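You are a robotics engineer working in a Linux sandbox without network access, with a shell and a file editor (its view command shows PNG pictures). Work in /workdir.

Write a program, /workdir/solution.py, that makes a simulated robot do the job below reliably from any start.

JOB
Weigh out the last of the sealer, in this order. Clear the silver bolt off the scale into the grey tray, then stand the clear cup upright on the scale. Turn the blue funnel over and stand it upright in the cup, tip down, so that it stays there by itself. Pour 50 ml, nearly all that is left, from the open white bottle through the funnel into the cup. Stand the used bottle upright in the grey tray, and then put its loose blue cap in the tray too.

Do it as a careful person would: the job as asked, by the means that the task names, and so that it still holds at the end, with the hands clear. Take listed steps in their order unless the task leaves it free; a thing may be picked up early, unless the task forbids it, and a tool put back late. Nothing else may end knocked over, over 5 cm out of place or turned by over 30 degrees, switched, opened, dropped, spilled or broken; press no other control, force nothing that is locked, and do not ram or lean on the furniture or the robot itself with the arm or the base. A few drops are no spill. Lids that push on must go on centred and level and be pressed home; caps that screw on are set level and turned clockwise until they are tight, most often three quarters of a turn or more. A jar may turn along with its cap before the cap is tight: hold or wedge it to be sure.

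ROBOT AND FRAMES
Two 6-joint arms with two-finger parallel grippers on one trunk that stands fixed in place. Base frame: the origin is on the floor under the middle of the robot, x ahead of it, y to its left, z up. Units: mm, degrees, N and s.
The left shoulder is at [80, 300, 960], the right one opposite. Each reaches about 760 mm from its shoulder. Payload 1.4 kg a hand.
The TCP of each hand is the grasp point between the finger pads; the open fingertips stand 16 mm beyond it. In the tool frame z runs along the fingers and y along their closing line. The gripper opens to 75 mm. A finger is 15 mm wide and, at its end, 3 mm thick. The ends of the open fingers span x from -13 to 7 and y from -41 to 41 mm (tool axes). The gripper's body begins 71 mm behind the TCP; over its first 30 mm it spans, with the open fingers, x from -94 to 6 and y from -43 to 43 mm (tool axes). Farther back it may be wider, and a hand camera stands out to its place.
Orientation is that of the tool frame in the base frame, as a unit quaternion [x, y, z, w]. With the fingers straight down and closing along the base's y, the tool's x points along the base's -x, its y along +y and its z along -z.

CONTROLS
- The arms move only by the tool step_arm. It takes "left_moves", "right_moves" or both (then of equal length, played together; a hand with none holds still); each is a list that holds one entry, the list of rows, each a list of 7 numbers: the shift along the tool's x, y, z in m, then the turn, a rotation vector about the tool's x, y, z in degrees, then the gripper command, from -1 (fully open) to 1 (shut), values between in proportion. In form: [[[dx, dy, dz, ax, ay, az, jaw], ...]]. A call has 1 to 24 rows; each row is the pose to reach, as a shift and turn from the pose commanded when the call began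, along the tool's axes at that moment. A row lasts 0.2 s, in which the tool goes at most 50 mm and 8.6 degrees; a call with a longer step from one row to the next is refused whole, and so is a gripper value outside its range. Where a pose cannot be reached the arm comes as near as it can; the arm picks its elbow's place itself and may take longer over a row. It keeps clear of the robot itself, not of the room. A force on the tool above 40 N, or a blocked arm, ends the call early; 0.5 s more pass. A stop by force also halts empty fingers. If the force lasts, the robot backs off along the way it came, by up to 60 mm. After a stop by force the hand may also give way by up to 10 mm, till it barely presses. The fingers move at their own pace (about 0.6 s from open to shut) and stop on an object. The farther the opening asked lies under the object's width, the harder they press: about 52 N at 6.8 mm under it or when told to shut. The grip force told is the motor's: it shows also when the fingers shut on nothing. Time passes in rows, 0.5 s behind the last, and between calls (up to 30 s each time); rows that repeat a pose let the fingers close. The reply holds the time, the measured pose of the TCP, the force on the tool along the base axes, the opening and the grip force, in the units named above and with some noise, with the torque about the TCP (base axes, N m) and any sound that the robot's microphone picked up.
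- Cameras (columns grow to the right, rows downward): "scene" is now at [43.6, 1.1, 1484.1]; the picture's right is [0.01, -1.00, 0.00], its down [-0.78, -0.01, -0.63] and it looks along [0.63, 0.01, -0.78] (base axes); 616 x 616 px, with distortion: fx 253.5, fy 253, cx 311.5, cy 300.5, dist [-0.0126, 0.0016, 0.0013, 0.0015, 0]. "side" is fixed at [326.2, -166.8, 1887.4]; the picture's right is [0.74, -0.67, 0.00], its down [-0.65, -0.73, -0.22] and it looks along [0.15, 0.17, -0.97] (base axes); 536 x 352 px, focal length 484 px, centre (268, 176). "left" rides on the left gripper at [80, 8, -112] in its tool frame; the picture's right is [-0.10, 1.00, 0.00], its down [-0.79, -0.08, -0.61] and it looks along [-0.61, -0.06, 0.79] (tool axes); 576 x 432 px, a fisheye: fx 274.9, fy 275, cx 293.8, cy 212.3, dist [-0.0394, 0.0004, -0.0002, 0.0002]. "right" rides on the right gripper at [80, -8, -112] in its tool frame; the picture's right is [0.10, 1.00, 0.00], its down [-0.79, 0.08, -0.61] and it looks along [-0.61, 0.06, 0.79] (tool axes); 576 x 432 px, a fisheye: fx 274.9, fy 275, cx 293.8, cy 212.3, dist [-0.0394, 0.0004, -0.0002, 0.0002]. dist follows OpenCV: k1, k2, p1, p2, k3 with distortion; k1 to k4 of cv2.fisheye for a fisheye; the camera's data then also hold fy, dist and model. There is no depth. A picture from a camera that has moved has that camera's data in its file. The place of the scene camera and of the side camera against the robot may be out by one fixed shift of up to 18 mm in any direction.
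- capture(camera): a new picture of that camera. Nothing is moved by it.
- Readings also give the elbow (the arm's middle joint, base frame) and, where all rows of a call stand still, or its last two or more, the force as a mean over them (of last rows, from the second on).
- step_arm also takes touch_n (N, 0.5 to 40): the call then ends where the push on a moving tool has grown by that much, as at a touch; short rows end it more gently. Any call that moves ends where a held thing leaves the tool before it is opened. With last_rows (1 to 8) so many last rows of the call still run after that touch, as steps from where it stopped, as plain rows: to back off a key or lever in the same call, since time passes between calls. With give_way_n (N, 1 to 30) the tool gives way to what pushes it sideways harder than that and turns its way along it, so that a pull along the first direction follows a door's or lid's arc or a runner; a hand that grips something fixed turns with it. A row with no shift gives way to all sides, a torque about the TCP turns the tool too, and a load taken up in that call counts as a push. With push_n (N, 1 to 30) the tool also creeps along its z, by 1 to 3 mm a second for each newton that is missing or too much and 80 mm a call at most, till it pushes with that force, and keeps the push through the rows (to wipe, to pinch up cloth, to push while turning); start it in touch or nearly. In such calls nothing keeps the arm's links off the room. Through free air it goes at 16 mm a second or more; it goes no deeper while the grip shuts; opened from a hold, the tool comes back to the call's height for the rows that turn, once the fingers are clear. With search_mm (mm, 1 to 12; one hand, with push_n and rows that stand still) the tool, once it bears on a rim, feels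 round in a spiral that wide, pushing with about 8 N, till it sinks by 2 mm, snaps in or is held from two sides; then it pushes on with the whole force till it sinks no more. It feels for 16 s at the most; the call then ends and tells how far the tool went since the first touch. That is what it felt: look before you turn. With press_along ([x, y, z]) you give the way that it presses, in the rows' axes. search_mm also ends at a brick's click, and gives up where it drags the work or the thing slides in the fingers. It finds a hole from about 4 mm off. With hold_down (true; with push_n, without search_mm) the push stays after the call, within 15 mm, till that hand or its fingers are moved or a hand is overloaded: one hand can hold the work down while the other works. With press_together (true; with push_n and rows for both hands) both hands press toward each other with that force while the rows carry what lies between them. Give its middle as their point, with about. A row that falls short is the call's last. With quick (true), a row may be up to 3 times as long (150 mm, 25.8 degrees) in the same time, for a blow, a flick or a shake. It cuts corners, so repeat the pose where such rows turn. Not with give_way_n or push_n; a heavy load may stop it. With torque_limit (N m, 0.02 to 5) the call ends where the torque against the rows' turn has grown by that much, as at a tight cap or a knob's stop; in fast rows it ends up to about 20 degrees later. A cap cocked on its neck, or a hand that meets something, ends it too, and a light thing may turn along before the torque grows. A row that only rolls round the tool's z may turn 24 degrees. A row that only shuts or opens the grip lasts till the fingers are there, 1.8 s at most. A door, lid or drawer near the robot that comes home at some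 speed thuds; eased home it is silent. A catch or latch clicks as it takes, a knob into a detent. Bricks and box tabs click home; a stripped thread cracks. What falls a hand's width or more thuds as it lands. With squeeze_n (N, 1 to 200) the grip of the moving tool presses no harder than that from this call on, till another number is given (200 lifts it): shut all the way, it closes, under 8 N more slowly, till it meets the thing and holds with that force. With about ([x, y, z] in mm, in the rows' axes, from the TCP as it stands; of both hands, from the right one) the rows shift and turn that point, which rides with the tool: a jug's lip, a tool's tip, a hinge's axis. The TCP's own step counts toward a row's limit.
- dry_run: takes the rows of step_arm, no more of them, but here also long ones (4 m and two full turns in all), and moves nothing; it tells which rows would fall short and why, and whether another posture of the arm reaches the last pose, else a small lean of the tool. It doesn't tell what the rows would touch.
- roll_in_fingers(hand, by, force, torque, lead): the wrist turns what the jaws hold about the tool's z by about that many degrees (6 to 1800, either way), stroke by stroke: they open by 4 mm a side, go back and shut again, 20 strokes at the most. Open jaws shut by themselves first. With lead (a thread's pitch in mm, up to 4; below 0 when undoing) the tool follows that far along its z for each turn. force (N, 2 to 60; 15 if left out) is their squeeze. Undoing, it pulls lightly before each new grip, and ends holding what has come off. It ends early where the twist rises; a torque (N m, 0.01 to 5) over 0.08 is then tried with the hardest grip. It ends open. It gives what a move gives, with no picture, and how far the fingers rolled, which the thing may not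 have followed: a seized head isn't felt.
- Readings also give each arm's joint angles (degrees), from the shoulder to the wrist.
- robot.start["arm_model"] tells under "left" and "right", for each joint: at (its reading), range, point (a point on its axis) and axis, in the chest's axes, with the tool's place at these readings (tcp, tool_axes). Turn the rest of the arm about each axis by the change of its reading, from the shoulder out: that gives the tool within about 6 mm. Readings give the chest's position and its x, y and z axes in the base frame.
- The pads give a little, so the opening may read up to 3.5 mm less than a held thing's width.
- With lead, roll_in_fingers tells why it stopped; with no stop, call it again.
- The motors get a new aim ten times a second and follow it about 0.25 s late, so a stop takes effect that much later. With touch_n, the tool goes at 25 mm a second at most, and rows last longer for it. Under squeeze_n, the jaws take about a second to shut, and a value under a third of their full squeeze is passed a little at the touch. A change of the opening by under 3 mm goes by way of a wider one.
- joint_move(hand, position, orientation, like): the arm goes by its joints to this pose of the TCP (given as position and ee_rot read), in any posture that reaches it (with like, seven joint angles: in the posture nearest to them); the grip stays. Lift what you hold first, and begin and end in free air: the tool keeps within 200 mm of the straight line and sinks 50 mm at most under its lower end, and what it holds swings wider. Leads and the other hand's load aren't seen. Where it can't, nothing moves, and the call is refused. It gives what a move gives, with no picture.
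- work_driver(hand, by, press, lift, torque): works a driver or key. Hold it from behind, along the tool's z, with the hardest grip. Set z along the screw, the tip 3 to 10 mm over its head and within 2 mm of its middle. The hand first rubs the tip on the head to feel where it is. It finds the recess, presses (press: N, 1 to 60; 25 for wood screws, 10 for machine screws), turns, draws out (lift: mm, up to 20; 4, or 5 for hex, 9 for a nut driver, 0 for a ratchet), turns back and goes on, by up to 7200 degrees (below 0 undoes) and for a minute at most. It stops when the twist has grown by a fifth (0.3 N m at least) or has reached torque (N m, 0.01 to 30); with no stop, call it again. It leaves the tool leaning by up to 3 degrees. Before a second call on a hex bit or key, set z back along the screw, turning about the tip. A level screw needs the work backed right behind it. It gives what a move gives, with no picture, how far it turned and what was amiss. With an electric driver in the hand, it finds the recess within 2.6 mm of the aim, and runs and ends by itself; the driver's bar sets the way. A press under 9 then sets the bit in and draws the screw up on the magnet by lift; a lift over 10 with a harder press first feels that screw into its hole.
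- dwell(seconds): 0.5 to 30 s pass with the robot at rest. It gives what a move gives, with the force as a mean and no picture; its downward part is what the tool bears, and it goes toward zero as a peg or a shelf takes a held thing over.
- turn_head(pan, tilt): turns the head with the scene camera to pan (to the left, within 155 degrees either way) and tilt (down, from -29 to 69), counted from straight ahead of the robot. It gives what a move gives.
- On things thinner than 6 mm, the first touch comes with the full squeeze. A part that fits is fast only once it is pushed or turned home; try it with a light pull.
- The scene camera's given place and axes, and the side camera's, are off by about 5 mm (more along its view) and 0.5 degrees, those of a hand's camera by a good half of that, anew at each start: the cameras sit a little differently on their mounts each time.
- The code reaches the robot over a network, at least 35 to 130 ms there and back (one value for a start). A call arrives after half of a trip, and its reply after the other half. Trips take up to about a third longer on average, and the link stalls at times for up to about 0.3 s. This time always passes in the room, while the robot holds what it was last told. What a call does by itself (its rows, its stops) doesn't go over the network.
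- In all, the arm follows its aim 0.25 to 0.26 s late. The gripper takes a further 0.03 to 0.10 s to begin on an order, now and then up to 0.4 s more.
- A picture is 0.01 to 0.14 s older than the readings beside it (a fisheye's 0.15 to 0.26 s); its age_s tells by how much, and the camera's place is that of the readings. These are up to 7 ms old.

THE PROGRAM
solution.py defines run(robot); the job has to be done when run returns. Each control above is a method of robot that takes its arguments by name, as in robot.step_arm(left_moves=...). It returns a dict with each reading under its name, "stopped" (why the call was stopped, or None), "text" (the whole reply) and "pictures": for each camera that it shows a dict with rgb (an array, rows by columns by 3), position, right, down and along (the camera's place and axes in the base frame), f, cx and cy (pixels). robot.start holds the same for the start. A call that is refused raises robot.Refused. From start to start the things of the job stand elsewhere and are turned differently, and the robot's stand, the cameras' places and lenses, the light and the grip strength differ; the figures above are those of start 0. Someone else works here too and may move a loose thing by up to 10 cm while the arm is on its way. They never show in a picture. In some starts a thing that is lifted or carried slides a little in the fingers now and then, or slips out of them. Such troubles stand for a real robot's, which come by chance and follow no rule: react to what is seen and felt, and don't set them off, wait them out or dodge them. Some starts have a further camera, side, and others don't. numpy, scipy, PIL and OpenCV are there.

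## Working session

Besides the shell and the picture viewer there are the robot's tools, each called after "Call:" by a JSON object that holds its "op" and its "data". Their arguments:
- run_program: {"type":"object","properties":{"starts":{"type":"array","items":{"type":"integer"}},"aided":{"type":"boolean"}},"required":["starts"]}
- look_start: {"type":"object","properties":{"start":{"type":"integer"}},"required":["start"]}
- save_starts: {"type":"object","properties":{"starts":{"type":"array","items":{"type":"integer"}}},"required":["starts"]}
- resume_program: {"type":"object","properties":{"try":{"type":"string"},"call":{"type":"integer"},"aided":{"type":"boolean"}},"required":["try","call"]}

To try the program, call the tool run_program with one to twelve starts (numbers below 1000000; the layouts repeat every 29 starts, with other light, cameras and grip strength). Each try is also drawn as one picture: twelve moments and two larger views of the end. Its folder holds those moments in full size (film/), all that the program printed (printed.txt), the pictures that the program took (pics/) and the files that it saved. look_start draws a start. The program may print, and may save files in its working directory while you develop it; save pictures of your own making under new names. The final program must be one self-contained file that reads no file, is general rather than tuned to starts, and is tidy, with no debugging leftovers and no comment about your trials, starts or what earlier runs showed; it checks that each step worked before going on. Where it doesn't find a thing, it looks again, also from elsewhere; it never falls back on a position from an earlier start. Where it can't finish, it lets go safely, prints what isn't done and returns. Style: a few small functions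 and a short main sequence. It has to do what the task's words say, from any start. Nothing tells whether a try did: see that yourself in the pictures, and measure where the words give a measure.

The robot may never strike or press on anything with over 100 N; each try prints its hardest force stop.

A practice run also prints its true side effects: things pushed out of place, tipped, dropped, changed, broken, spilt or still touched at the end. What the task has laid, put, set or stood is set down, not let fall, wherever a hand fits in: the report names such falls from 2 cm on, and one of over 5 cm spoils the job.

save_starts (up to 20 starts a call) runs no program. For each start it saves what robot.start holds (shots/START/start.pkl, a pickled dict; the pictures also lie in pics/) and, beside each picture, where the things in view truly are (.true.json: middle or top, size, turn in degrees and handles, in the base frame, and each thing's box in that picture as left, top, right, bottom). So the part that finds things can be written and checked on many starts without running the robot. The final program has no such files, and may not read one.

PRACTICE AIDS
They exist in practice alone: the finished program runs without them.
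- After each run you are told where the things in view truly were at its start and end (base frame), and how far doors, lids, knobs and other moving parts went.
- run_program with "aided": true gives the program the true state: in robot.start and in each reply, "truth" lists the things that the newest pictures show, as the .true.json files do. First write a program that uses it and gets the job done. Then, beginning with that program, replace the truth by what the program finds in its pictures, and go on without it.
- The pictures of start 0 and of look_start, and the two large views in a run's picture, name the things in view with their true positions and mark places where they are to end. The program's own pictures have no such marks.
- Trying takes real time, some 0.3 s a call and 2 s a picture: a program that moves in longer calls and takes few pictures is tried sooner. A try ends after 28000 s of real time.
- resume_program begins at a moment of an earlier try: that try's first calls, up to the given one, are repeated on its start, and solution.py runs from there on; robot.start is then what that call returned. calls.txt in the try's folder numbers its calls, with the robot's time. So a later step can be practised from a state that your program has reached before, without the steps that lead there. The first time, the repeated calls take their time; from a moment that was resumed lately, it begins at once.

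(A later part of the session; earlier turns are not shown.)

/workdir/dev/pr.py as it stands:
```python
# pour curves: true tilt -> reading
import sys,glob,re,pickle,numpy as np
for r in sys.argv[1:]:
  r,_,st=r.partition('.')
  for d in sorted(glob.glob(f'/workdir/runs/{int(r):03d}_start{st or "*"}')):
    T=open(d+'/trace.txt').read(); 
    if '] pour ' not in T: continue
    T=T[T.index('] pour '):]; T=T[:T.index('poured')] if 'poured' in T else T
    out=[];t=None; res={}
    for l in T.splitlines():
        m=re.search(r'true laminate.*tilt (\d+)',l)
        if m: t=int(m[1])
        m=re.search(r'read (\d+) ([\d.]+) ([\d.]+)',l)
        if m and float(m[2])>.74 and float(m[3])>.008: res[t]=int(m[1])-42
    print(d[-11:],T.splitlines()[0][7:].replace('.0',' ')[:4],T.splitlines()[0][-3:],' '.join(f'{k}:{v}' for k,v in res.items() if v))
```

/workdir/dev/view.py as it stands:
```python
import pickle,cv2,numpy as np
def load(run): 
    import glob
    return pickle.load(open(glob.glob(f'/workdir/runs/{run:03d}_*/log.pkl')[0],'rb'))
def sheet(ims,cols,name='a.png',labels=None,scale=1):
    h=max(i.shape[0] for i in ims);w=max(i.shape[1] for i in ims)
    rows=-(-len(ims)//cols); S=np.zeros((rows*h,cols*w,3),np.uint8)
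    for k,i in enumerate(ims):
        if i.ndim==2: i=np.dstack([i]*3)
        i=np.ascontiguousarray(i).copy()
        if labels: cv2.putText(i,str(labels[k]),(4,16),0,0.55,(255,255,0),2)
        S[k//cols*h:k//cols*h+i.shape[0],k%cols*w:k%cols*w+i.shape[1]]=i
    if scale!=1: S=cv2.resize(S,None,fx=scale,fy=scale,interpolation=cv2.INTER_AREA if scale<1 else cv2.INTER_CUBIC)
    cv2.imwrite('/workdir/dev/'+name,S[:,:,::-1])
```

Call:
{"op": "run_program", "data": {"starts": [3,4,10,12,26,60,18,2,14,20,17,24], "aided": true}}

```text
start 3: the program ran to its end; ended at 614 s after 461 calls; force stops 0; side effects: none; picture: runs/014_start3/film.png
truly, at the start (base frame, mm): bolt middle [544.0, -66.0, 827.0], turned -9.0 degrees; scrap tray middle [562.0, -365.0, 822.0], turned 72.0 degrees; mixing cup middle [360.0, 130.0, 835.0], turned -90.0 degrees; kitchen scale pan top [538.0, 0.0, 818.0], turned -90.0 degrees; funnel middle [500.0, 190.0, 862.0], turned -90.0 degrees; laminate sealer bottle middle [309.0, -224.0, 884.0], turned -108.0 degrees; lid middle [360.0, -80.0, 808.0], turned -90.0 degrees; thick router burr middle [600.0, 415.0, 833.0], turned -90.0 degrees; burr stand middle [600.0, 430.0, 815.0], turned -90.0 degrees; slim router burr middle [600.0, 445.0, 833.0], turned -90.0 degrees; kitchen scale tare button middle [434.0, -55.0, 819.0], slid to -0.0 (shut 0.0, open 2.0); medium router burr middle [600.0, 475.0, 833.0], turned -90.0 degrees; toggle clamp lever middle [679.0, -347.0, 917.0], turned to -0.0 degrees (shut 0.0, open 62.0); kitchen scale middle [520.0, 0.0, 809.0], turned -90.0 degrees; spindle tool middle [740.0, 91.0, 867.0], turned 0.0 degrees; black router burr middle [740.0, -69.0, 850.0], turned 0.0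 degrees
truly, at the end (base frame, mm): bolt middle [544.0, -363.0, 813.0], turned -22.0 degrees; scrap tray middle [562.0, -366.0, 822.0], turned 72.0 degrees; mixing cup middle [535.0, 1.0, 853.0], turned -92.0 degrees; kitchen scale pan top [538.0, 0.0, 818.0], turned -90.0 degrees; funnel middle [529.0, 18.0, 884.0], turned 106.0 degrees; laminate sealer bottle middle [556.0, -311.0, 888.0], turned -170.0 degrees; lid middle [580.0, -427.0, 812.0], turned -155.0 degrees; thick router burr middle [600.0, 415.0, 833.0], turned -90.0 degrees; toggle clamp lever middle [679.0, -347.0, 917.0], turned to -0.0 degrees (shut 0.0, open 62.0); slim router burr middle [600.0, 445.0, 833.0], turned -90.0 degrees; burr stand middle [600.0, 430.0, 815.0], turned -90.0 degrees; medium router burr middle [600.0, 475.0, 833.0], turned -90.0 degrees; kitchen scale tare button middle [434.0, -55.0, 819.0], slid to -0.0 (shut 0.0, open 2.0)
truly, parts that move: kitchen scale tare button slides from 0 (shut) to 2 (open) mm: -0 at the start, -0 to -0 on the way, -0 at the end; toggle clamp lever turns from 0 (shut) to 62 (open) degrees: -0 at the start, -0 to -0 on the way, -0 at the end; toggle clamp arm turns from -1 (shut) to 100 (open) degrees: 0 at the start, 0 to 0 on the way, 0 at the end
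[397] poured 51
[461] end cpu 176

start 4: the program ran to its end; ended at 441 s after 302 calls; force stops 0; side effects: none; picture: runs/014_start4/film.png
truly, at the start (base frame, mm): bolt middle [609.0, 46.0, 827.0], turned -117.0 degrees; scrap tray middle [507.0, -240.0, 822.0], turned -60.0 degrees; mixing cup middle [360.0, 230.0, 835.0], turned -90.0 degrees; kitchen scale pan top [538.0, 100.0, 818.0], turned -90.0 degrees; funnel middle [500.0, 290.0, 862.0], turned -90.0 degrees; laminate sealer bottle middle [321.0, -101.0, 884.0], turned 59.0 degrees; lid middle [360.0, 20.0, 808.0], turned -90.0 degrees; kitchen scale middle [520.0, 100.0, 809.0], turned -90.0 degrees; kitchen scale tare button middle [434.0, 45.0, 819.0], slid to -0.0 (shut 0.0, open 2.0); toggle clamp lever middle [679.0, -247.0, 917.0], turned to -0.0 degrees (shut 0.0, open 62.0); thick router burr middle [600.0, 515.0, 833.0], turned -90.0 degrees; burr stand middle [600.0, 530.0, 815.0], turned -90.0 degrees; slim router burr middle [600.0, 545.0, 833.0], turned -90.0 degrees; medium router burr middle [600.0, 575.0, 833.0], turned -90.0 degrees; spindle tool middle [740.0, 191.0, 867.0], turned 0.0 degrees; carbon offcut middle [765.0, -429.0, 911.0], turned -90.0 degrees
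truly, at the end (base frame, mm): bolt middle [518.0, -239.0, 813.0], turned -158.0 degrees; scrap tray middle [508.0, -240.0, 822.0], turned -60.0 degrees; mixing cup middle [530.0, 94.0, 853.0], turned -102.0 degrees; kitchen scale pan top [538.0, 100.0, 818.0], turned -90.0 degrees; funnel middle [522.0, 105.0, 884.0], turned 139.0 degrees; laminate sealer bottle middle [515.0, -195.0, 888.0], turned 1.0 degrees; lid middle [504.0, -291.0, 812.0], turned -132.0 degrees; toggle clamp lever middle [679.0, -247.0, 917.0], turned to -0.0 degrees (shut 0.0, open 62.0); kitchen scale middle [520.0, 100.0, 809.0], turned -90.0 degrees; kitchen scale tare button middle [434.0, 45.0, 819.0], slid to -0.0 (shut 0.0, open 2.0); thick router burr middle [600.0, 515.0, 833.0], turned -90.0 degrees; slim router burr middle [600.0, 545.0, 833.0], turned -90.0 degrees; burr stand middle [600.0, 530.0, 815.0], turned -90.0 degrees; medium router burr middle [600.0, 575.0, 833.0], turned -90.0 degrees
truly, parts that move: kitchen scale tare button slides from 0 (shut) to 2 (open) mm: -0 at the start, -0 to -0 on the way, -0 at the end; toggle clamp lever turns from 0 (shut) to 62 (open) degrees: -0 at the start, -0 to -0 on the way, -0 at the end; toggle clamp arm turns from -1 (shut) to 100 (open) degrees: 0 at the start, 0 to 0 on the way, 0 at the end
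[242] poured 50
[302] end cpu 114

start 10: the program ran to its end; ended at 539 s after 388 calls; force stops 0; side effects: none; picture: runs/014_start10/film.png
truly, at the start (base frame, mm): bolt middle [538.0, 38.0, 827.0], turned -15.0 degrees; scrap tray middle [601.0, -188.0, 822.0], turned -178.0 degrees; mixing cup middle [410.0, 180.0, 835.0], turned -90.0 degrees; kitchen scale pan top [588.0, 50.0, 818.0], turned -90.0 degrees; funnel middle [550.0, 240.0, 862.0], turned -90.0 degrees; laminate sealer bottle middle [449.0, -168.0, 884.0], turned 5.0 degrees; lid middle [410.0, -30.0, 808.0], turned -90.0 degrees; thick router burr middle [650.0, 465.0, 833.0], turned -90.0 degrees; kitchen scale middle [570.0, 50.0, 809.0], turned -90.0 degrees; kitchen scale tare button middle [484.0, -5.0, 819.0], slid to -0.0 (shut 0.0, open 2.0); burr stand middle [650.0, 480.0, 815.0], turned -90.0 degrees; toggle clamp lever middle [729.0, -297.0, 917.0], turned to -0.0 degrees (shut 0.0, open 62.0); spindle tool middle [790.0, 141.0, 867.0], turned 0.0 degrees
truly, at the end (base frame, mm): bolt middle [629.0, -152.0, 813.0], turned 30.0 degrees; scrap tray middle [606.0, -187.0, 822.0], turned -178.0 degrees; mixing cup middle [567.0, 46.0, 853.0], turned -96.0 degrees; kitchen scale pan top [588.0, 50.0, 818.0], turned -90.0 degrees; funnel middle [563.0, 57.0, 884.0], turned 126.0 degrees; laminate sealer bottle middle [645.0, -214.0, 888.0], turned -5.0 degrees; lid middle [555.0, -174.0, 812.0], turned -142.0 degrees; toggle clamp lever middle [729.0, -297.0, 917.0], turned to -0.0 degrees (shut 0.0, open 62.0); thick router burr middle [650.0, 465.0, 833.0], turned -90.0 degrees; slim router burr middle [650.0, 495.0, 833.0], turned -90.0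 degrees; burr stand middle [650.0, 480.0, 815.0], turned -90.0 degrees
truly, parts that move: kitchen scale tare button slides from 0 (shut) to 2 (open) mm: -0 at the start, -0 to -0 on the way, -0 at the end; toggle clamp lever turns from 0 (shut) to 62 (open) degrees: -0 at the start, -0 to -0 on the way, -0 at the end; toggle clamp arm turns from -1 (shut) to 100 (open) degrees: 0 at the start, 0 to 0 on the way, 0 at the end
[325] poured 50
[388] end cpu 120

start 12: the program ran to its end; ended at 569 s after 392 calls; force stops 0; side effects: none; picture: runs/014_start12/film.png
truly, at the start (base frame, mm): bolt middle [567.0, 18.0, 827.0], turned 157.0 degrees; scrap tray middle [652.0, -230.0, 822.0], turned -95.0 degrees; mixing cup middle [460.0, 180.0, 835.0], turned -90.0 degrees; kitchen scale pan top [638.0, 50.0, 818.0], turned -90.0 degrees; funnel middle [600.0, 240.0, 862.0], turned -90.0 degrees; laminate sealer bottle middle [466.0, -177.0, 884.0], turned -22.0 degrees; lid middle [460.0, -30.0, 808.0], turned -90.0 degrees; kitchen scale tare button middle [534.0, -5.0, 819.0], slid to -0.0 (shut 0.0, open 2.0); kitchen scale middle [620.0, 50.0, 809.0], turned -90.0 degrees; thick router burr middle [700.0, 465.0, 833.0], turned -90.0 degrees; burr stand middle [700.0, 480.0, 815.0], turned -90.0 degrees; slim router burr middle [700.0, 495.0, 833.0], turned -90.0 degrees; medium router burr middle [700.0, 525.0, 833.0], turned -90.0 degrees; toggle clamp lever middle [779.0, -297.0, 917.0], turned to -0.0 degrees (shut 0.0, open 62.0)
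truly, at the end (base frame, mm): bolt middle [675.0, -231.0, 810.0], turned -176.0 degrees; scrap tray middle [652.0, -230.0, 822.0], turned -95.0 degrees; mixing cup middle [614.0, 36.0, 853.0], turned -116.0 degrees; kitchen scale pan top [638.0, 50.0, 818.0], turned -90.0 degrees; funnel middle [609.0, 46.0, 884.0], turned 127.0 degrees; laminate sealer bottle middle [680.0, -182.0, 888.0], turned -29.0 degrees; lid middle [619.0, -272.0, 812.0], turned -136.0 degrees
truly, parts that move: kitchen scale tare button slides from 0 (shut) to 2 (open) mm: -0 at the start, -0 to -0 on the way, -0 at the end; toggle clamp lever turns from 0 (shut) to 62 (open) degrees: -0 at the start, -0 to -0 on the way, -0 at the end; toggle clamp arm turns from -1 (shut) to 100 (open) degrees: 0 at the start, 0 to 0 on the way, 0 at the end
[24] STOP stopped in row 9 (right hand): the held thing left the tool; the commanded pose is now the measured one
[24] Trouble: the right arm stopped: stopped in row 9 (right hand): the held thing left the tool; the commanded pose is now the measured one
[52] STOP stopped in row 5 (right hand): the held thing left the tool; the commanded pose is now the measured one
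[52] Trouble: the right arm stopped: stopped in row 5 (right hand): the held thing left the tool; the commanded pose is now the measured one
[340] poured 52
[392] end cpu 134

start 26: the program ran to its end; ended at 519 s after 370 calls; force stops 0; side effects: none; picture: runs/014_start26/film.png
truly, at the start (base frame, mm): bolt middle [632.0, 49.0, 827.0], turned -172.0 degrees; scrap tray middle [616.0, -326.0, 822.0], turned -174.0 degrees; mixing cup middle [410.0, 180.0, 835.0], turned -90.0 degrees; kitchen scale pan top [588.0, 50.0, 818.0], turned -90.0 degrees; funnel middle [550.0, 240.0, 862.0], turned -90.0 degrees; laminate sealer bottle middle [439.0, -201.0, 884.0], turned 124.0 degrees; lid middle [410.0, -30.0, 808.0], turned -90.0 degrees; thick router burr middle [650.0, 465.0, 833.0], turned -90.0 degrees; kitchen scale middle [570.0, 50.0, 809.0], turned -90.0 degrees; kitchen scale tare button middle [484.0, -5.0, 819.0], slid to -0.0 (shut 0.0, open 2.0); burr stand middle [650.0, 480.0, 815.0], turned -90.0 degrees; toggle clamp lever middle [729.0, -297.0, 917.0], turned to -0.0 degrees (shut 0.0, open 62.0); medium router burr middle [650.0, 525.0, 833.0], turned -90.0 degrees; spindle tool middle [790.0, 141.0, 867.0], turned 0.0 degrees
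truly, at the end (base frame, mm): bolt middle [564.0, -373.0, 813.0], turned 156.0 degrees; scrap tray middle [616.0, -326.0, 822.0], turned -174.0 degrees; mixing cup middle [577.0, 45.0, 853.0], turned -98.0 degrees; kitchen scale pan top [588.0, 50.0, 818.0], turned -90.0 degrees; funnel middle [574.0, 57.0, 884.0], turned 121.0 degrees; laminate sealer bottle middle [629.0, -356.0, 888.0], turned 105.0 degrees; lid middle [565.0, -322.0, 812.0], turned -130.0 degrees; toggle clamp lever middle [729.0, -297.0, 917.0], turned to -0.0 degrees (shut 0.0, open 62.0); thick router burr middle [650.0, 465.0, 833.0], turned -90.0 degrees; slim router burr middle [650.0, 495.0, 833.0], turned -90.0 degrees; burr stand middle [650.0, 480.0, 815.0], turned -90.0 degrees; medium router burr middle [650.0, 525.0, 833.0], turned -90.0 degrees
truly, parts that move: kitchen scale tare button slides from 0 (shut) to 2 (open) mm: -0 at the start, -0 to -0 on the way, -0 at the end; toggle clamp lever turns from 0 (shut) to 62 (open) degrees: -0 at the start, -0 to -0 on the way, -0 at the end; toggle clamp arm turns from -1 (shut) to 100 (open) degrees: 0 at the start, 0 to 0 on the way, 0 at the end
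[308] poured 50
[370] end cpu 128

start 60: the program ran to its end; ended at 597 s after 440 calls; force stops 0; side effects: none; picture: runs/014_start60/film.png
truly, at the start (base frame, mm): bolt middle [606.0, 85.0, 827.0], turned 62.0 degrees; scrap tray middle [662.0, -266.0, 822.0], turned -71.0 degrees; mixing cup middle [460.0, 180.0, 835.0], turned -90.0 degrees; kitchen scale pan top [638.0, 50.0, 818.0], turned -90.0 degrees; funnel middle [600.0, 240.0, 862.0], turned -90.0 degrees; laminate sealer bottle middle [418.0, -211.0, 884.0], turned -84.0 degrees; lid middle [460.0, -30.0, 808.0], turned -90.0 degrees; kitchen scale tare button middle [534.0, -5.0, 819.0], slid to -0.0 (shut 0.0, open 2.0); kitchen scale middle [620.0, 50.0, 809.0], turned -90.0 degrees; thick router burr middle [700.0, 465.0, 833.0], turned -90.0 degrees; burr stand middle [700.0, 480.0, 815.0], turned -90.0 degrees; slim router burr middle [700.0, 495.0, 833.0], turned -90.0 degrees; medium router burr middle [700.0, 525.0, 833.0], turned -90.0 degrees; toggle clamp lever middle [779.0, -297.0, 917.0], turned to -0.0 degrees (shut 0.0, open 62.0)
truly, at the end (base frame, mm): bolt middle [690.0, -255.0, 813.0], turned 21.0 degrees; scrap tray middle [662.0, -265.0, 822.0], turned -71.0 degrees; mixing cup middle [614.0, 35.0, 853.0], turned -98.0 degrees; kitchen scale pan top [638.0, 50.0, 818.0], turned -90.0 degrees; funnel middle [608.0, 46.0, 884.0], turned 129.0 degrees; laminate sealer bottle middle [657.0, -330.0, 888.0], turned -131.0 degrees; lid middle [617.0, -216.0, 812.0], turned -100.0 degrees
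truly, parts that move: kitchen scale tare button slides from 0 (shut) to 2 (open) mm: -0 at the start, -0 to -0 on the way, -0 at the end; toggle clamp lever turns from 0 (shut) to 62 (open) degrees: -0 at the start, -0 to -0 on the way, -0 at the end; toggle clamp arm turns from -1 (shut) to 100 (open) degrees: 0 at the start, 0 to 0 on the way, 0 at the end
[376] poured 53
[440] end cpu 137

start 18: the program ran to its end; ended at 530 s after 390 calls; force stops 0; side effects: none; picture: runs/014_start18/film.png
truly, at the start (base frame, mm): bolt middle [632.0, 130.0, 827.0], turned -42.0 degrees; scrap tray middle [619.0, -220.0, 822.0], turned 157.0 degrees; mixing cup middle [460.0, 230.0, 835.0], turned -90.0 degrees; kitchen scale pan top [638.0, 100.0, 818.0], turned -90.0 degrees; funnel middle [600.0, 290.0, 862.0], turned -90.0 degrees; laminate sealer bottle middle [430.0, -198.0, 884.0], turned -73.0 degrees; lid middle [460.0, 20.0, 808.0], turned -90.0 degrees; kitchen scale tare button middle [534.0, 45.0, 819.0], slid to -0.0 (shut 0.0, open 2.0); kitchen scale middle [620.0, 100.0, 809.0], turned -90.0 degrees; thick router burr middle [700.0, 515.0, 833.0], turned -90.0 degrees; burr stand middle [700.0, 530.0, 815.0], turned -90.0 degrees; toggle clamp lever middle [779.0, -247.0, 917.0], turned to -0.0 degrees (shut 0.0, open 62.0); slim router burr middle [700.0, 545.0, 833.0], turned -90.0 degrees; medium router burr middle [700.0, 575.0, 833.0], turned -90.0 degrees
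truly, at the end (base frame, mm): bolt middle [624.0, -276.0, 811.0], turned -52.0 degrees; scrap tray middle [619.0, -220.0, 822.0], turned 157.0 degrees; mixing cup middle [613.0, 82.0, 853.0], turned -102.0 degrees; kitchen scale pan top [638.0, 100.0, 818.0], turned -90.0 degrees; funnel middle [600.0, 93.0, 884.0], turned 132.0 degrees; laminate sealer bottle middle [668.0, -210.0, 888.0], turned -79.0 degrees; lid middle [568.0, -205.0, 812.0], turned -148.0 degrees; kitchen scale tare button middle [534.0, 45.0, 819.0], slid to -0.0 (shut 0.0, open 2.0)
truly, parts that move: kitchen scale tare button slides from 0 (shut) to 2 (open) mm: -0 at the start, -0 to -0 on the way, -0 at the end; toggle clamp lever turns from 0 (shut) to 62 (open) degrees: -0 at the start, -0 to -0 on the way, -0 at the end; toggle clamp arm turns from -1 (shut) to 100 (open) degrees: 0 at the start, 0 to 0 on the way, 0 at the end
[340] poured 51
[390] end cpu 125

start 2: the program ran to its end; ended at 533 s after 382 calls; force stops 0; side effects: none; picture: runs/014_start2/film.png
truly, at the start (base frame, mm): bolt middle [606.0, 85.0, 827.0], turned 62.0 degrees; scrap tray middle [662.0, -266.0, 822.0], turned -71.0 degrees; mixing cup middle [460.0, 180.0, 835.0], turned -90.0 degrees; kitchen scale pan top [638.0, 50.0, 818.0], turned -90.0 degrees; funnel middle [600.0, 240.0, 862.0], turned -90.0 degrees; laminate sealer bottle middle [418.0, -211.0, 884.0], turned -84.0 degrees; lid middle [460.0, -30.0, 808.0], turned -90.0 degrees; kitchen scale tare button middle [534.0, -5.0, 819.0], slid to -0.0 (shut 0.0, open 2.0); kitchen scale middle [620.0, 50.0, 809.0], turned -90.0 degrees; thick router burr middle [700.0, 465.0, 833.0], turned -90.0 degrees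; burr stand middle [700.0, 480.0, 815.0], turned -90.0 degrees; slim router burr middle [700.0, 495.0, 833.0], turned -90.0 degrees; toggle clamp lever middle [779.0, -297.0, 917.0], turned to -0.0 degrees (shut 0.0, open 62.0); medium router burr middle [700.0, 525.0, 833.0], turned -90.0 degrees
truly, at the end (base frame, mm): bolt middle [689.0, -259.0, 813.0], turned 18.0 degrees; scrap tray middle [662.0, -266.0, 822.0], turned -70.0 degrees; mixing cup middle [611.0, 32.0, 853.0], turned -99.0 degrees; kitchen scale pan top [638.0, 50.0, 818.0], turned -90.0 degrees; funnel middle [608.0, 45.0, 884.0], turned 124.0 degrees; laminate sealer bottle middle [649.0, -331.0, 888.0], turned -130.0 degrees; lid middle [610.0, -247.0, 812.0], turned -103.0 degrees
truly, parts that move: kitchen scale tare button slides from 0 (shut) to 2 (open) mm: -0 at the start, -0 to -0 on the way, -0 at the end; toggle clamp lever turns from 0 (shut) to 62 (open) degrees: -0 at the start, -0 to -0 on the way, -0 at the end; toggle clamp arm turns from -1 (shut) to 100 (open) degrees: 0 at the start, 0 to 0 on the way, 0 at the end
[21] Trouble: the right hand missed the bolt
[323] poured 50
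[382] end cpu 127

start 14: the program ran to its end; ended at 499 s after 361 calls; force stops 0; side effects: none; picture: runs/014_start14/film.png
truly, at the start (base frame, mm): bolt middle [485.0, 100.0, 827.0], turned -166.0 degrees; scrap tray middle [576.0, -101.0, 822.0], turned 90.0 degrees; mixing cup middle [360.0, 230.0, 835.0], turned -90.0 degrees; kitchen scale pan top [538.0, 100.0, 818.0], turned -90.0 degrees; funnel middle [500.0, 290.0, 862.0], turned -90.0 degrees; laminate sealer bottle middle [345.0, -91.0, 884.0], turned 134.0 degrees; lid middle [360.0, 20.0, 808.0], turned -90.0 degrees; kitchen scale middle [520.0, 100.0, 809.0], turned -90.0 degrees; kitchen scale tare button middle [434.0, 45.0, 819.0], slid to -0.0 (shut 0.0, open 2.0); toggle clamp lever middle [679.0, -247.0, 917.0], turned to -0.0 degrees (shut 0.0, open 62.0); thick router burr middle [600.0, 515.0, 833.0], turned -90.0 degrees; burr stand middle [600.0, 530.0, 815.0], turned -90.0 degrees; slim router burr middle [600.0, 545.0, 833.0], turned -90.0 degrees; medium router burr middle [600.0, 575.0, 833.0], turned -90.0 degrees; spindle tool middle [740.0, 191.0, 867.0], turned 0.0 degrees; carbon offcut middle [765.0, -429.0, 911.0], turned -90.0 degrees
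truly, at the end (base frame, mm): bolt middle [586.0, -100.0, 813.0], turned -161.0 degrees; scrap tray middle [574.0, -101.0, 822.0], turned 90.0 degrees; mixing cup middle [516.0, 100.0, 853.0], turned -83.0 degrees; kitchen scale pan top [538.0, 100.0, 818.0], turned -90.0 degrees; funnel middle [509.0, 113.0, 884.0], turned 129.0 degrees; laminate sealer bottle middle [600.0, -160.0, 888.0], turned 83.0 degrees; lid middle [555.0, -64.0, 812.0], turned -112.0 degrees; toggle clamp lever middle [679.0, -247.0, 917.0], turned to -0.0 degrees (shut 0.0, open 62.0); kitchen scale tare button middle [434.0, 45.0, 819.0], slid to -0.0 (shut 0.0, open 2.0); kitchen scale middle [520.0, 100.0, 809.0], turned -90.0 degrees; thick router burr middle [600.0, 515.0, 833.0], turned -90.0 degrees; slim router burr middle [600.0, 545.0, 833.0], turned -90.0 degrees; burr stand middle [600.0, 530.0, 815.0], turned -90.0 degrees; medium router burr middle [600.0, 575.0, 833.0], turned -90.0 degrees
truly, parts that move: kitchen scale tare button slides from 0 (shut) to 2 (open) mm: -0 at the start, -0 to -0 on the way, -0 at the end; toggle clamp lever turns from 0 (shut) to 62 (open) degrees: -0 at the start, -0 to -0 on the way, -0 at the end; toggle clamp arm turns from -1 (shut) to 100 (open) degrees: 0 at the start, 0 to 0 on the way, 0 at the end
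[301] poured 53
[361] end cpu 122

start 20: the program ran to its end; ended at 616 s after 483 calls; force stops 0; side effects: none; picture: runs/014_start20/film.png
truly, at the start (base frame, mm): bolt middle [471.0, 66.0, 827.0], turned -147.0 degrees; scrap tray middle [555.0, -275.0, 822.0], turned 63.0 degrees; mixing cup middle [360.0, 130.0, 835.0], turned -90.0 degrees; kitchen scale pan top [538.0, 0.0, 818.0], turned -90.0 degrees; funnel middle [500.0, 190.0, 862.0], turned -90.0 degrees; laminate sealer bottle middle [329.0, -190.0, 884.0], turned 3.0 degrees; lid middle [360.0, -80.0, 808.0], turned -90.0 degrees; thick router burr middle [600.0, 415.0, 833.0], turned -90.0 degrees; burr stand middle [600.0, 430.0, 815.0], turned -90.0 degrees; kitchen scale tare button middle [434.0, -55.0, 819.0], slid to -0.0 (shut 0.0, open 2.0); slim router burr middle [600.0, 445.0, 833.0], turned -90.0 degrees; toggle clamp lever middle [679.0, -347.0, 917.0], turned to -0.0 degrees (shut 0.0, open 62.0); kitchen scale middle [520.0, 0.0, 809.0], turned -90.0 degrees; spindle tool middle [740.0, 91.0, 867.0], turned 0.0 degrees; black router burr middle [740.0, -69.0, 850.0], turned 0.0 degrees; toggle clamp arm middle [818.0, -347.0, 916.0], turned to 0.0 degrees (shut -1.0, open 100.0)
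truly, at the end (base frame, mm): bolt middle [564.0, -283.0, 813.0], turned 166.0 degrees; scrap tray middle [555.0, -275.0, 822.0], turned 63.0 degrees; mixing cup middle [533.0, 3.0, 853.0], turned -91.0 degrees; kitchen scale pan top [538.0, 0.0, 818.0], turned -90.0 degrees; funnel middle [533.0, 17.0, 884.0], turned 107.0 degrees; laminate sealer bottle middle [562.0, -337.0, 888.0], turned -70.0 degrees; lid middle [555.0, -236.0, 812.0], turned -120.0 degrees; thick router burr middle [600.0, 415.0, 833.0], turned -90.0 degrees; toggle clamp lever middle [679.0, -347.0, 917.0], turned to -0.0 degrees (shut 0.0, open 62.0); slim router burr middle [600.0, 445.0, 833.0], turned -90.0 degrees; burr stand middle [600.0, 430.0, 815.0], turned -90.0 degrees; kitchen scale tare button middle [434.0, -55.0, 819.0], slid to -0.0 (shut 0.0, open 2.0); medium router burr middle [600.0, 475.0, 833.0], turned -90.0 degrees
truly, parts that move: kitchen scale tare button slides from 0 (shut) to 2 (open) mm: -0 at the start, -0 to -0 on the way, -0 at the end; toggle clamp lever turns from 0 (shut) to 62 (open) degrees: -0 at the start, -0 to -0 on the way, -0 at the end; toggle clamp arm turns from -1 (shut) to 100 (open) degrees: 0 at the start, 0 to 0 on the way, 0 at the end
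[419] poured 51
[483] end cpu 168

start 17: the program ran to its end; ended at 420 s after 283 calls; force stops 0; side effects: none; picture: runs/014_start17/film.png
truly, at the start (base frame, mm): bolt middle [622.0, 33.0, 827.0], turned -142.0 degrees; scrap tray middle [679.0, -234.0, 822.0], turned -95.0 degrees; mixing cup middle [460.0, 130.0, 835.0], turned -90.0 degrees; kitchen scale pan top [638.0, 0.0, 818.0], turned -90.0 degrees; funnel middle [600.0, 190.0, 862.0], turned -90.0 degrees; laminate sealer bottle middle [458.0, -267.0, 884.0], turned 31.0 degrees; lid middle [460.0, -80.0, 808.0], turned -90.0 degrees; thick router burr middle [700.0, 415.0, 833.0], turned -90.0 degrees; burr stand middle [700.0, 430.0, 815.0], turned -90.0 degrees; slim router burr middle [700.0, 445.0, 833.0], turned -90.0 degrees; kitchen scale tare button middle [534.0, -55.0, 819.0], slid to -0.0 (shut 0.0, open 2.0); medium router burr middle [700.0, 475.0, 833.0], turned -90.0 degrees; kitchen scale middle [620.0, 0.0, 809.0], turned -90.0 degrees
truly, at the end (base frame, mm): bolt middle [682.0, -222.0, 813.0], turned 157.0 degrees; scrap tray middle [679.0, -234.0, 822.0], turned -95.0 degrees; mixing cup middle [620.0, -15.0, 853.0], turned -99.0 degrees; kitchen scale pan top [638.0, 0.0, 818.0], turned -90.0 degrees; funnel middle [623.0, -4.0, 884.0], turned 92.0 degrees; laminate sealer bottle middle [709.0, -188.0, 888.0], turned 33.0 degrees; lid middle [661.0, -277.0, 812.0], turned -118.0 degrees; kitchen scale tare button middle [534.0, -55.0, 819.0], slid to -0.0 (shut 0.0, open 2.0); thick router burr middle [700.0, 415.0, 833.0], turned -90.0 degrees
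truly, parts that move: kitchen scale tare button slides from 0 (shut) to 2 (open) mm: -0 at the start, -0 to -0 on the way, -0 at the end; toggle clamp lever turns from 0 (shut) to 62 (open) degrees: -0 at the start, -0 to -0 on the way, -0 at the end; toggle clamp arm turns from -1 (shut) to 100 (open) degrees: 0 at the start, 0 to 0 on the way, 0 at the end
[234] poured 51
[283] end cpu 85

start 24: the program ran to its end; ended at 470 s after 341 calls; force stops 0; side effects: none; picture: runs/014_start24/film.png
truly, at the start (base frame, mm): bolt middle [531.0, 24.0, 827.0], turned 166.0 degrees; scrap tray middle [571.0, -242.0, 822.0], turned 7.0 degrees; mixing cup middle [360.0, 180.0, 835.0], turned -90.0 degrees; kitchen scale pan top [538.0, 50.0, 818.0], turned -90.0 degrees; funnel middle [500.0, 240.0, 862.0], turned -90.0 degrees; laminate sealer bottle middle [333.0, -159.0, 884.0], turned -93.0 degrees; lid middle [360.0, -30.0, 808.0], turned -90.0 degrees; thick router burr middle [600.0, 465.0, 833.0], turned -90.0 degrees; burr stand middle [600.0, 480.0, 815.0], turned -90.0 degrees; toggle clamp lever middle [679.0, -297.0, 917.0], turned to -0.0 degrees (shut 0.0, open 62.0); kitchen scale middle [520.0, 50.0, 809.0], turned -90.0 degrees; slim router burr middle [600.0, 495.0, 833.0], turned -90.0 degrees; kitchen scale tare button middle [434.0, -5.0, 819.0], slid to -0.0 (shut 0.0, open 2.0); medium router burr middle [600.0, 525.0, 833.0], turned -90.0 degrees; spindle tool middle [740.0, 141.0, 867.0], turned 0.0 degrees; carbon offcut middle [765.0, -479.0, 911.0], turned -90.0 degrees
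truly, at the end (base frame, mm): bolt middle [573.0, -246.0, 813.0], turned 110.0 degrees; scrap tray middle [571.0, -242.0, 822.0], turned 7.0 degrees; mixing cup middle [533.0, 50.0, 853.0], turned -96.0 degrees; kitchen scale pan top [538.0, 50.0, 818.0], turned -90.0 degrees; funnel middle [527.0, 66.0, 884.0], turned 131.0 degrees; laminate sealer bottle middle [627.0, -210.0, 888.0], turned 159.0 degrees; lid middle [517.0, -252.0, 812.0], turned -126.0 degrees; toggle clamp lever middle [679.0, -297.0, 917.0], turned to -0.0 degrees (shut 0.0, open 62.0); thick router burr middle [600.0, 465.0, 833.0], turned -90.0 degrees; slim router burr middle [600.0, 495.0, 833.0], turned -90.0 degrees; burr stand middle [600.0, 480.0, 815.0], turned -90.0 degrees; medium router burr middle [600.0, 525.0, 833.0], turned -90.0 degrees; kitchen scale middle [520.0, 50.0, 809.0], turned -90.0 degrees; kitchen scale tare button middle [434.0, -5.0, 819.0], slid to -0.0 (shut 0.0, open 2.0)
truly, parts that move: toggle clamp lever turns from 0 (shut) to 62 (open) degrees: -0 at the start, -0 to -0 on the way, -0 at the end; kitchen scale tare button slides from 0 (shut) to 2 (open) mm: -0 at the start, -0 to -0 on the way, -0 at the end; toggle clamp arm turns from -1 (shut) to 100 (open) degrees: 0 at the start, 0 to 0 on the way, 0 at the end
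[283] poured 51
[341] end cpu 108
```

```bash
cd /workdir/dev; python3 ev.py 14 | cut -c1-900; python3 pr.py 14 | cut -c1-420
```

```text
_start10 |CLEAR_BOLT r+bolt(8) [24]bolt[-1,-2,0] [35]tray[5,2,0] [36]boltv[2,1,-7] t15>0 [37]bolt[-2,-1,0] |STAND_CUP l+cup(61) [66]cupv[0,-1,-3] t4>0 |STAND_FUNNEL l+funnel(17) r+funnel(7) |SEAT_FUNNEL |POUR r+bottle(63) [149]bottle[-1,2,0] [161]cup[-1,4,0] [161]funnel[-1,2,0] [162]funnel[-2,5,-1] [163]funnel[1,-2,0] t177>179 |STOW_BOTTLE [337]bottlev[2,0,-1] t2>0 |STOW_CAP r+cap(30) [361]cap[-1,3,0] END funnel 179.0 cup [-3. -4.] 

_start12 |CLEAR_BOLT r+bolt(9) [21]bolt[2,3,0] |CLEAR_BOLT r+bolt(9) [50]bolt[0,1,0] t120>118 |CLEAR_BOLT r+bolt(8) [92]boltv[0,0,-1] t118>120 |STAND_CUP [103]cup[16,63,0] l+cup(61) [118]cup[1,2,0] |STAND_FUNNEL l+funnel(17) r+funnel(5) |SEAT_FUNNEL [186]cup[3,2,0] |POUR r+bottle(64) |STOW_BOTTLE |STOW_CAP r+cap(33) [385]capv[1,0,-3] END funnel 179.0 cup [ -6. -14.] 

_start14 |CLEAR_BOLT r+bolt(8) [24]bolt[0,0,0] t0>2 [35]boltv[1,-2,0] t2>0 [35]tray[2,-2,0] [36]bolt[-2,-1,0] [36]tray[-2,-1,0] |STAND_CUP l+cup(61) [71]cupv[-19,2,-7] t21>0 [72]cup[-4,4,0] |STAND_FUNNEL l+funnel(16) r+funnel(7) |SEAT_FUNNEL |POUR r+bottle(64) [152]bottle[-2,1,0] |STOW_BOTTLE |STOW_CAP r+cap(33) [343]cap[-2,2,0] [353]bolt[-1,2,0] [353]tray[-1,3,0] [353]bottle[0,3,0] [353]capv[0,3,0] END funnel 179.0 cup [-5.  0.] 

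_start17 |CLEAR_BOLT r+bolt(8) [34]boltv[0,0,0] t2>0 |STAND_CUP l+cup(63) |STAND_FUNNEL l+funnel(16) r+funnel(6) |SEAT_FUNNEL [125]cup[2,0,-1] |POUR r+bottle(65) |STOW_BOTTLE |STOW_CAP r+cap(33) [267]cap[-1,2,0] END funnel 179.0 cup [  0. -15.] 

_start18 |CLEAR_BOLT l+bolt(8) [22]bolt[-5,-1,2] r+bolt(18) [48]bolt[4,7,0] [57]boltv[-5,-5,-5] t7>60 |STAND_CUP l+cup(61) |STAND_FUNNEL l+funnel(16) r+funnel(6) |SEAT_FUNNEL [144]funnelv[-4,2,-1] t179>175 [145]funnel[-4,-1,0] t175>172 |POUR r+bottle(65) |STOW_BOTTLE |STOW_CAP r+cap(32) [382]capv[-2,-4,0] END funnel 172.0 cup [ -8. -19.] 

4_start2 |CLEAR_BOLT [13]bolt[63,-81,0] r+bolt(0) |CLEAR_BOLT r+bolt(18) |STAND_CUP l+cup(61) |STAND_FUNNEL l+funnel(16) r+funnel(6) |SEAT_FUNNEL |POUR r+bottle(65) |STOW_BOTTLE |STOW_CAP r+cap(32) END funnel 180.0 cup [ -9. -18.] 

_start20 |CLEAR_BOLT r+bolt(8) |STAND_CUP l+cup(62) |STAND_FUNNEL l+funnel(16) r+funnel(7) |SEAT_FUNNEL |POUR r+bottle(65) [140]bottle[-2,1,0] |STOW_BOTTLE |STOW_CAP r+cap(32) END funnel 179.0 cup [12.  2.] 

_start24 |CLEAR_BOLT r+bolt(8) |STAND_CUP l+cup(61) |STAND_FUNNEL l+funnel(16) [81]funnel[0,-2,1] r+funnel(6) |SEAT_FUNNEL [119]funnelv[0,2,-1] |POUR r+bottle(63) [153]funnel[-1,3,1] |STOW_BOTTLE [294]bottlev[2,-1,-1] t2>0 |STOW_CAP r+cap(33) END funnel 179.0 cup [13.  0.] 

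_start26 |CLEAR_BOLT l+bolt(8) r+bolt(8) [51]bolt[1,1,0] t1>4 [60]boltv[-1,1,-7] t17>0 |STAND_CUP l+cup(62) |STAND_FUNNEL l+funnel(17) r+funnel(8) |SEAT_FUNNEL [148]cup[2,1,0] [149]funnelv[2,1,-1] t178>180 |POUR r+bottle(64) |STOW_BOTTLE |STOW_CAP r+cap(32) [358]bottle[5,1,0] END funnel 180.0 cup [ 7. -5.] 

4_start3 |CLEAR_BOLT r+bolt(8) [20]bolt[0,1,0] t0>2 [32]boltv[-1,-1,0] t2>0 |STAND_CUP l+cup(61) |STAND_FUNNEL l+funnel(16) r+funnel(7) |SEAT_FUNNEL |POUR r+bottle(64) [388]funnel[-6,6,-1] t179>171 |STOW_BOTTLE |STOW_CAP r+cap(32) END funnel 171.0 cup [14.  1.] 

4_start4 |CLEAR_BOLT r+bolt(8) [24]bolt[0,0,0] t0>6 [34]boltv[0,0,0] t5>0 |STAND_CUP l+cup(61) |STAND_FUNNEL l+funnel(16) r+funnel(6) |SEAT_FUNNEL [118]cup[3,2,0] [119]funnelv[1,2,-1] t178>180 |POUR r+bottle(64) |STOW_BOTTLE [264]bottlev[2,0,0] |STOW_CAP r+cap(33) [295]capv[1,0,-1] t3>0 END funnel 180.0 cup [10. -6.] 

_start60 |CLEAR_BOLT r+bolt(18) |STAND_CUP l+cup(62) [53]cup[0,-2,0] |STAND_FUNNEL l+funnel(16) r+funnel(6) |SEAT_FUNNEL |POUR r+bottle(64) |STOW_BOTTLE |STOW_CAP r+cap(32) [411]cap[2,-2,0] END funnel 179.0 cup [ -7. -15.] 

014_start10 100  765 95:6 99:33 101:43 103:44 104:45 105:48 106:49 107:50
014_start12 80   684 84:-42 86:-42 90:-42 93:-42 96:-37 99:-10 102:3 105:7 106:10
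014_start14 60   818 96:17 99:34 102:46 104:47 106:48 107:53
014_start17 70   184 95:5 99:29 101:37 104:45 105:48 106:51
014_start18 90 0 615 97:14 100:33 102:45 104:45 105:49 107:51
/014_start2 70   666 96:13 99:35 102:40 103:48 105:50
014_start20 70   198 96:14 99:35 102:42 103:46 104:47 105:48 107:51
014_start24 80   098 96:12 99:31 102:40 104:47 105:48 106:51
014_start26 80 0 444 96:8 99:32 102:41 103:43 105:50
/014_start3 80   616 95:8 98:32 102:40 104:47 105:47 106:51
/014_start4 70   005 97:14 100:34 103:47 105:50
014_start60 70   415 96:19 99:35 102:40 103:47 104:48 105:49 107:53
```

View /workdir/runs/014_start12/film.png

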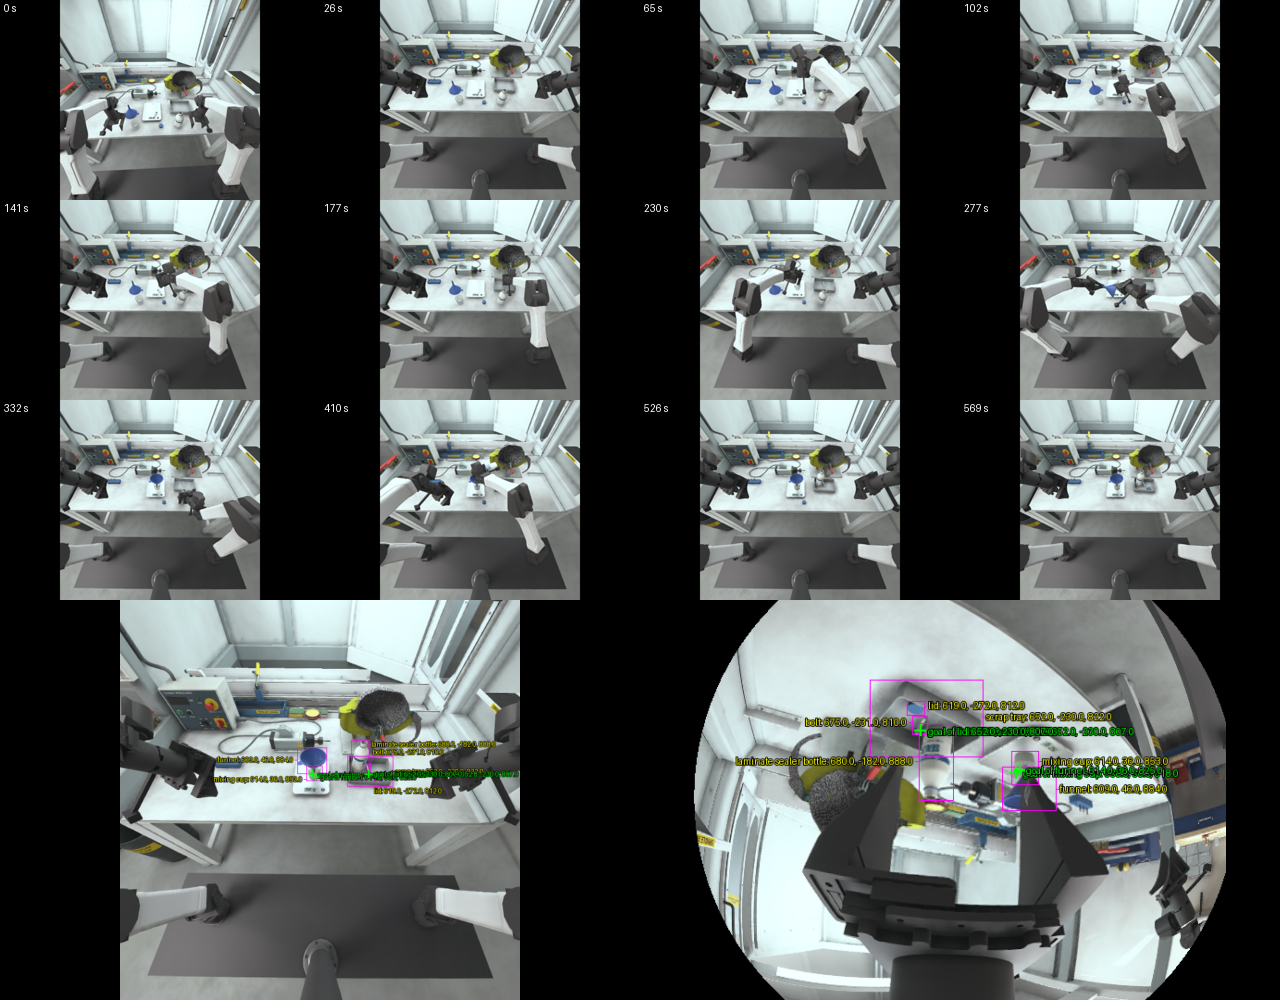

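```bash
cd /workdir/dev; cat pr.py; grep -n "read\|pour" ../runs/014_start12/trace.txt | head -24 | cut -c1-100; echo; sed -n '/== stand_cup/,/== stand_funnel/p' ../runs/014_start14/trace.txt | cut -c1-260; cat pv.py pz.py
```

```text
# pour curves: true tilt -> reading
import sys,glob,re,pickle,numpy as np
for r in sys.argv[1:]:
  r,_,st=r.partition('.')
  for d in sorted(glob.glob(f'/workdir/runs/{int(r):03d}_start{st or "*"}')):
    T=open(d+'/trace.txt').read(); 
    if '] pour ' not in T: continue
    T=T[T.index('] pour '):]; T=T[:T.index('poured')] if 'poured' in T else T
    out=[];t=None; res={}
    for l in T.splitlines():
        m=re.search(r'true laminate.*tilt (\d+)',l)
        if m: t=int(m[1])
        m=re.search(r'read (\d+) ([\d.]+) ([\d.]+)',l)
        if m and float(m[2])>.74 and float(m[3])>.008: res[t]=int(m[1])-42
    print(d[-11:],T.splitlines()[0][7:].replace('.0',' ')[:4],T.splitlines()[0][-3:],' '.join(f'{k}:{v}' for k,v in res.items() if v))
164:[196] == pour cpu 80
176:[211] pour 80.0 55 40.061159000140925 16.24896015084684
192:[223] read 0 0.875 0.06
194:[225] read 0 0.872 0.059
199:[229] read 0 0.877 0.061
201:[231] read 0 0.877 0.061
206:[235] read 0 0.884 0.062
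208:[237] read 0 0.89 0.074
213:[241] read 0 0.886 0.068
215:[243] read 0 0.887 0.066
220:[247] read 4 0.863 0.254
222:[249] read 5 0.885 0.066
224:[251] read 5 0.893 0.087
230:[257] read 26 0.893 0.035
233:[261] read 28 0.896 0.015
237:[266] read 10 0.705 0.001
240:[270] read 11 0.756 0.027
244:[275] read 22 0.761 0.005
247:[279] read 22 0.77 0.036
251:[284] read 32 0.804 0.023
254:[288] read 32 0.814 0.021
260:[294] read 42 0.827 0.103
263:[298] read 42 0.808 0.1
268:[304] read 45 0.78 0.025

[42] == stand_cup cpu 38
[43] moved [-0.4  1.1  1.9] [ 0.  -0.3  0.1]
[45] look l err [-2.6 -1.2 -7. ] [-2.1  3.1 -0.5] gap 75.0 sca 0.72/0.9 (0 0 0); tra 0.55/0.7 (-1 2 1); fun 0.80/0.9 (1 1 1); bot 0.48/1.0 (-1 1 0); cap 0.77/1.0 (-0 -0 0); cup 0.81/1.0 (-1 1 0); bol 0.19/1.0 (6 2 -2)
[46] moved [ 1.2  0.2 -0.8] [0.1 0.1 0.2]
[48] look l err [-1.5 -1.  -7.3] [-2.1  2.9 -0.5] gap 75.0 sca 0.66/0.7 (0 0 0); tra 0.49/0.5 (-0 2 1); fun 0.84/0.4 (2 1 1); bot 0.61/1.0 (-1 1 0); cap 0.73/1.0 (0 -0 0); cup 0.74/1.0 (-1 0 0); bol 0.16/0.3 (6 2 -2)
[49] moved [-1.4 -0.4 -1.6] [-0.1  0.1  0. ]
[51] look l err [-0.7 -0.6 -7.6] [-2.1  3.  -0.4] gap 75.0 sca 0.57/0.4 (0 0 0); tra 0.59/0.4 (-0 2 1); fun 0.86/0.3 (2 1 1); bot 0.66/1.0 (-1 1 0); cap 0.72/1.0 (0 -0 0); cup 0.64/0.8 (-1 1 0)
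[52] moved [-1.9  0.1 -1.6] [-0.1  0.3  0.1]
[54] settle () 3 [ 0.3 -0.   0.4] [-0.  0. -0.]
[57]       true mixing cup [358. 229. 865.] tilt 0 yaw -90.0
[57] moved [-0.4 -0.8  1.5] [-0.3 -0.3 -0.1]
[58]       true mixing cup [531.  93. 910.] tilt 1 yaw -100.0
[58] moved [-2.3 -1.4 -1.5] [-0.2  0.6 -0.1]
[60] look l err [ 0.9  5.3 -7.9] [-1.1  3.1 -0.3] gap 61.0 sca 0.82/0.5 (0 0 0); tra 0.57/0.8 (-2 3 1); cup 0.48/0.6 (-5 -1 4) t9/1; bol 0.09/1.0 (5 3 -2)
[61]       true mixing cup [532.  92. 909.] tilt 11 yaw -90.0
[61] moved [-1.   0.1  0.5] [-0.3  0.1  0.1]
[63] look l err [-0.3  4.6 -6.5] [-1.4  3.  -0.3] gap 61.0 sca 0.79/0.4 (0 0 0); tra 0.55/0.9 (-1 1 1); fun 0.67/0.3 (1 -0 1); cup 0.51/0.6 (-7 -0 6) t7/11; bol 0.06/1.0 (5 1 -2)
[64]       true mixing cup [536.  94. 906.] tilt 16 yaw -89.0
[64] moved [ 0.3  1.  -0.5] [0.  0.1 0.3]
[65]       true mixing cup [536.  95. 859.] tilt 18 yaw -89.0
[65] moved [1.8 0.7 1.8] [-0.  -0.4  0.4]
[69] settle (2,) 5 [ 0.9 -0.6  1.6] [-0.2 -0.2  0. ]
[70]       true mixing cup [538.  94. 860.] tilt 21 yaw -90.0
[70] moved [ 5.  -1.7 11.4] [-0.6 -1.1  0.1]
[71]       true mixing cup [519.  96. 853.] tilt 0 yaw -76.0
[72]       true mixing cup [515. 100. 853.] tilt 0 yaw -83.0
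[72] moved [ 2.8 -0.1  1.3] [-0.1  0.2 -0.1]
[73] moved [0.5 0.8 0.1] [-0.1  0.2 -0.1]
[76] locate cup 2 9 0.74 [ 1.  -0.6  0. ] False
[76] look l err [-1.4  4.8 -4.7] [-1.6  3.2  0.1] gap 73.0 sca 0.85/0.6 (0 0 0); tra 0.54/0.9 (-2 1 1); fun 0.71/0.5 (0 0 1); cup 0.59/1.0 (1 -0 0); bol 0.08/1.0 (5 1 -2)
[77] moved [-1.3 -1.9 -0.6] [ 0.  -0.  -0.1]
[79] == stand_funnel cpu 42
# python3 pv.py 11.4:25 11.7:51 ...  raw pictures from logs
import sys,glob,pickle,cv2
from view import sheet
C={}
def get(a):
    run,n=a.split(':'); r,_,st=run.partition('.')
    d=glob.glob(f'/workdir/runs/{int(r):03d}_start{st or "*"}')[0]
    if n[-1]=='o': return cv2.resize(cv2.imread(f'{d}/ov_{int(n[:-1]):03d}.jpg')[:,:,::-1],None,fx=2/3,fy=2/3,interpolation=cv2.INTER_AREA)
    if run not in C: C[run]=pickle.load(open(d+'/log.pkl','rb')),pickle.load(open(d+'/fits.pkl','rb'))[0]
    L,first=C[run]; return cv2.imdecode(list(L[int(n)-first][2]['pictures'].values())[0]['rgb'],1)
A=sys.argv[1:]; sheet([get(a) for a in A],min(3,len(A)),labels=A,scale=.85 if len(A)>2 else 1.2)
# python3 pz.py x0,y0,x1,y1 scale 12.10:286 ...  zoomed crops
import sys,glob,pickle,cv2
from view import sheet
C={}
def get(a):
    run,n=a.split(':'); r,_,st=run.partition('.')
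    d=glob.glob(f'/workdir/runs/{int(r):03d}_start{st or "*"}')[0]
    if n[-1]=='o': return cv2.resize(cv2.imread(f'{d}/ov_{int(n[:-1]):03d}.jpg')[:,:,::-1],None,fx=2/3,fy=2/3,interpolation=cv2.INTER_AREA)
    if run not in C: C[run]=pickle.load(open(d+'/log.pkl','rb')),pickle.load(open(d+'/fits.pkl','rb'))[0]
    L,first=C[run]; return cv2.imdecode(list(L[int(n)-first][2]['pictures'].values())[0]['rgb'],1)
x0,y0,x1,y1=map(int,sys.argv[1].split(',')); k=float(sys.argv[2]); A=sys.argv[3:]
sheet([cv2.resize(get(a)[y0:y1,x0:x1],None,fx=k,fy=k,interpolation=cv2.INTER_CUBIC) for a in A],min(3,len(A)),labels=A,scale=1)
```

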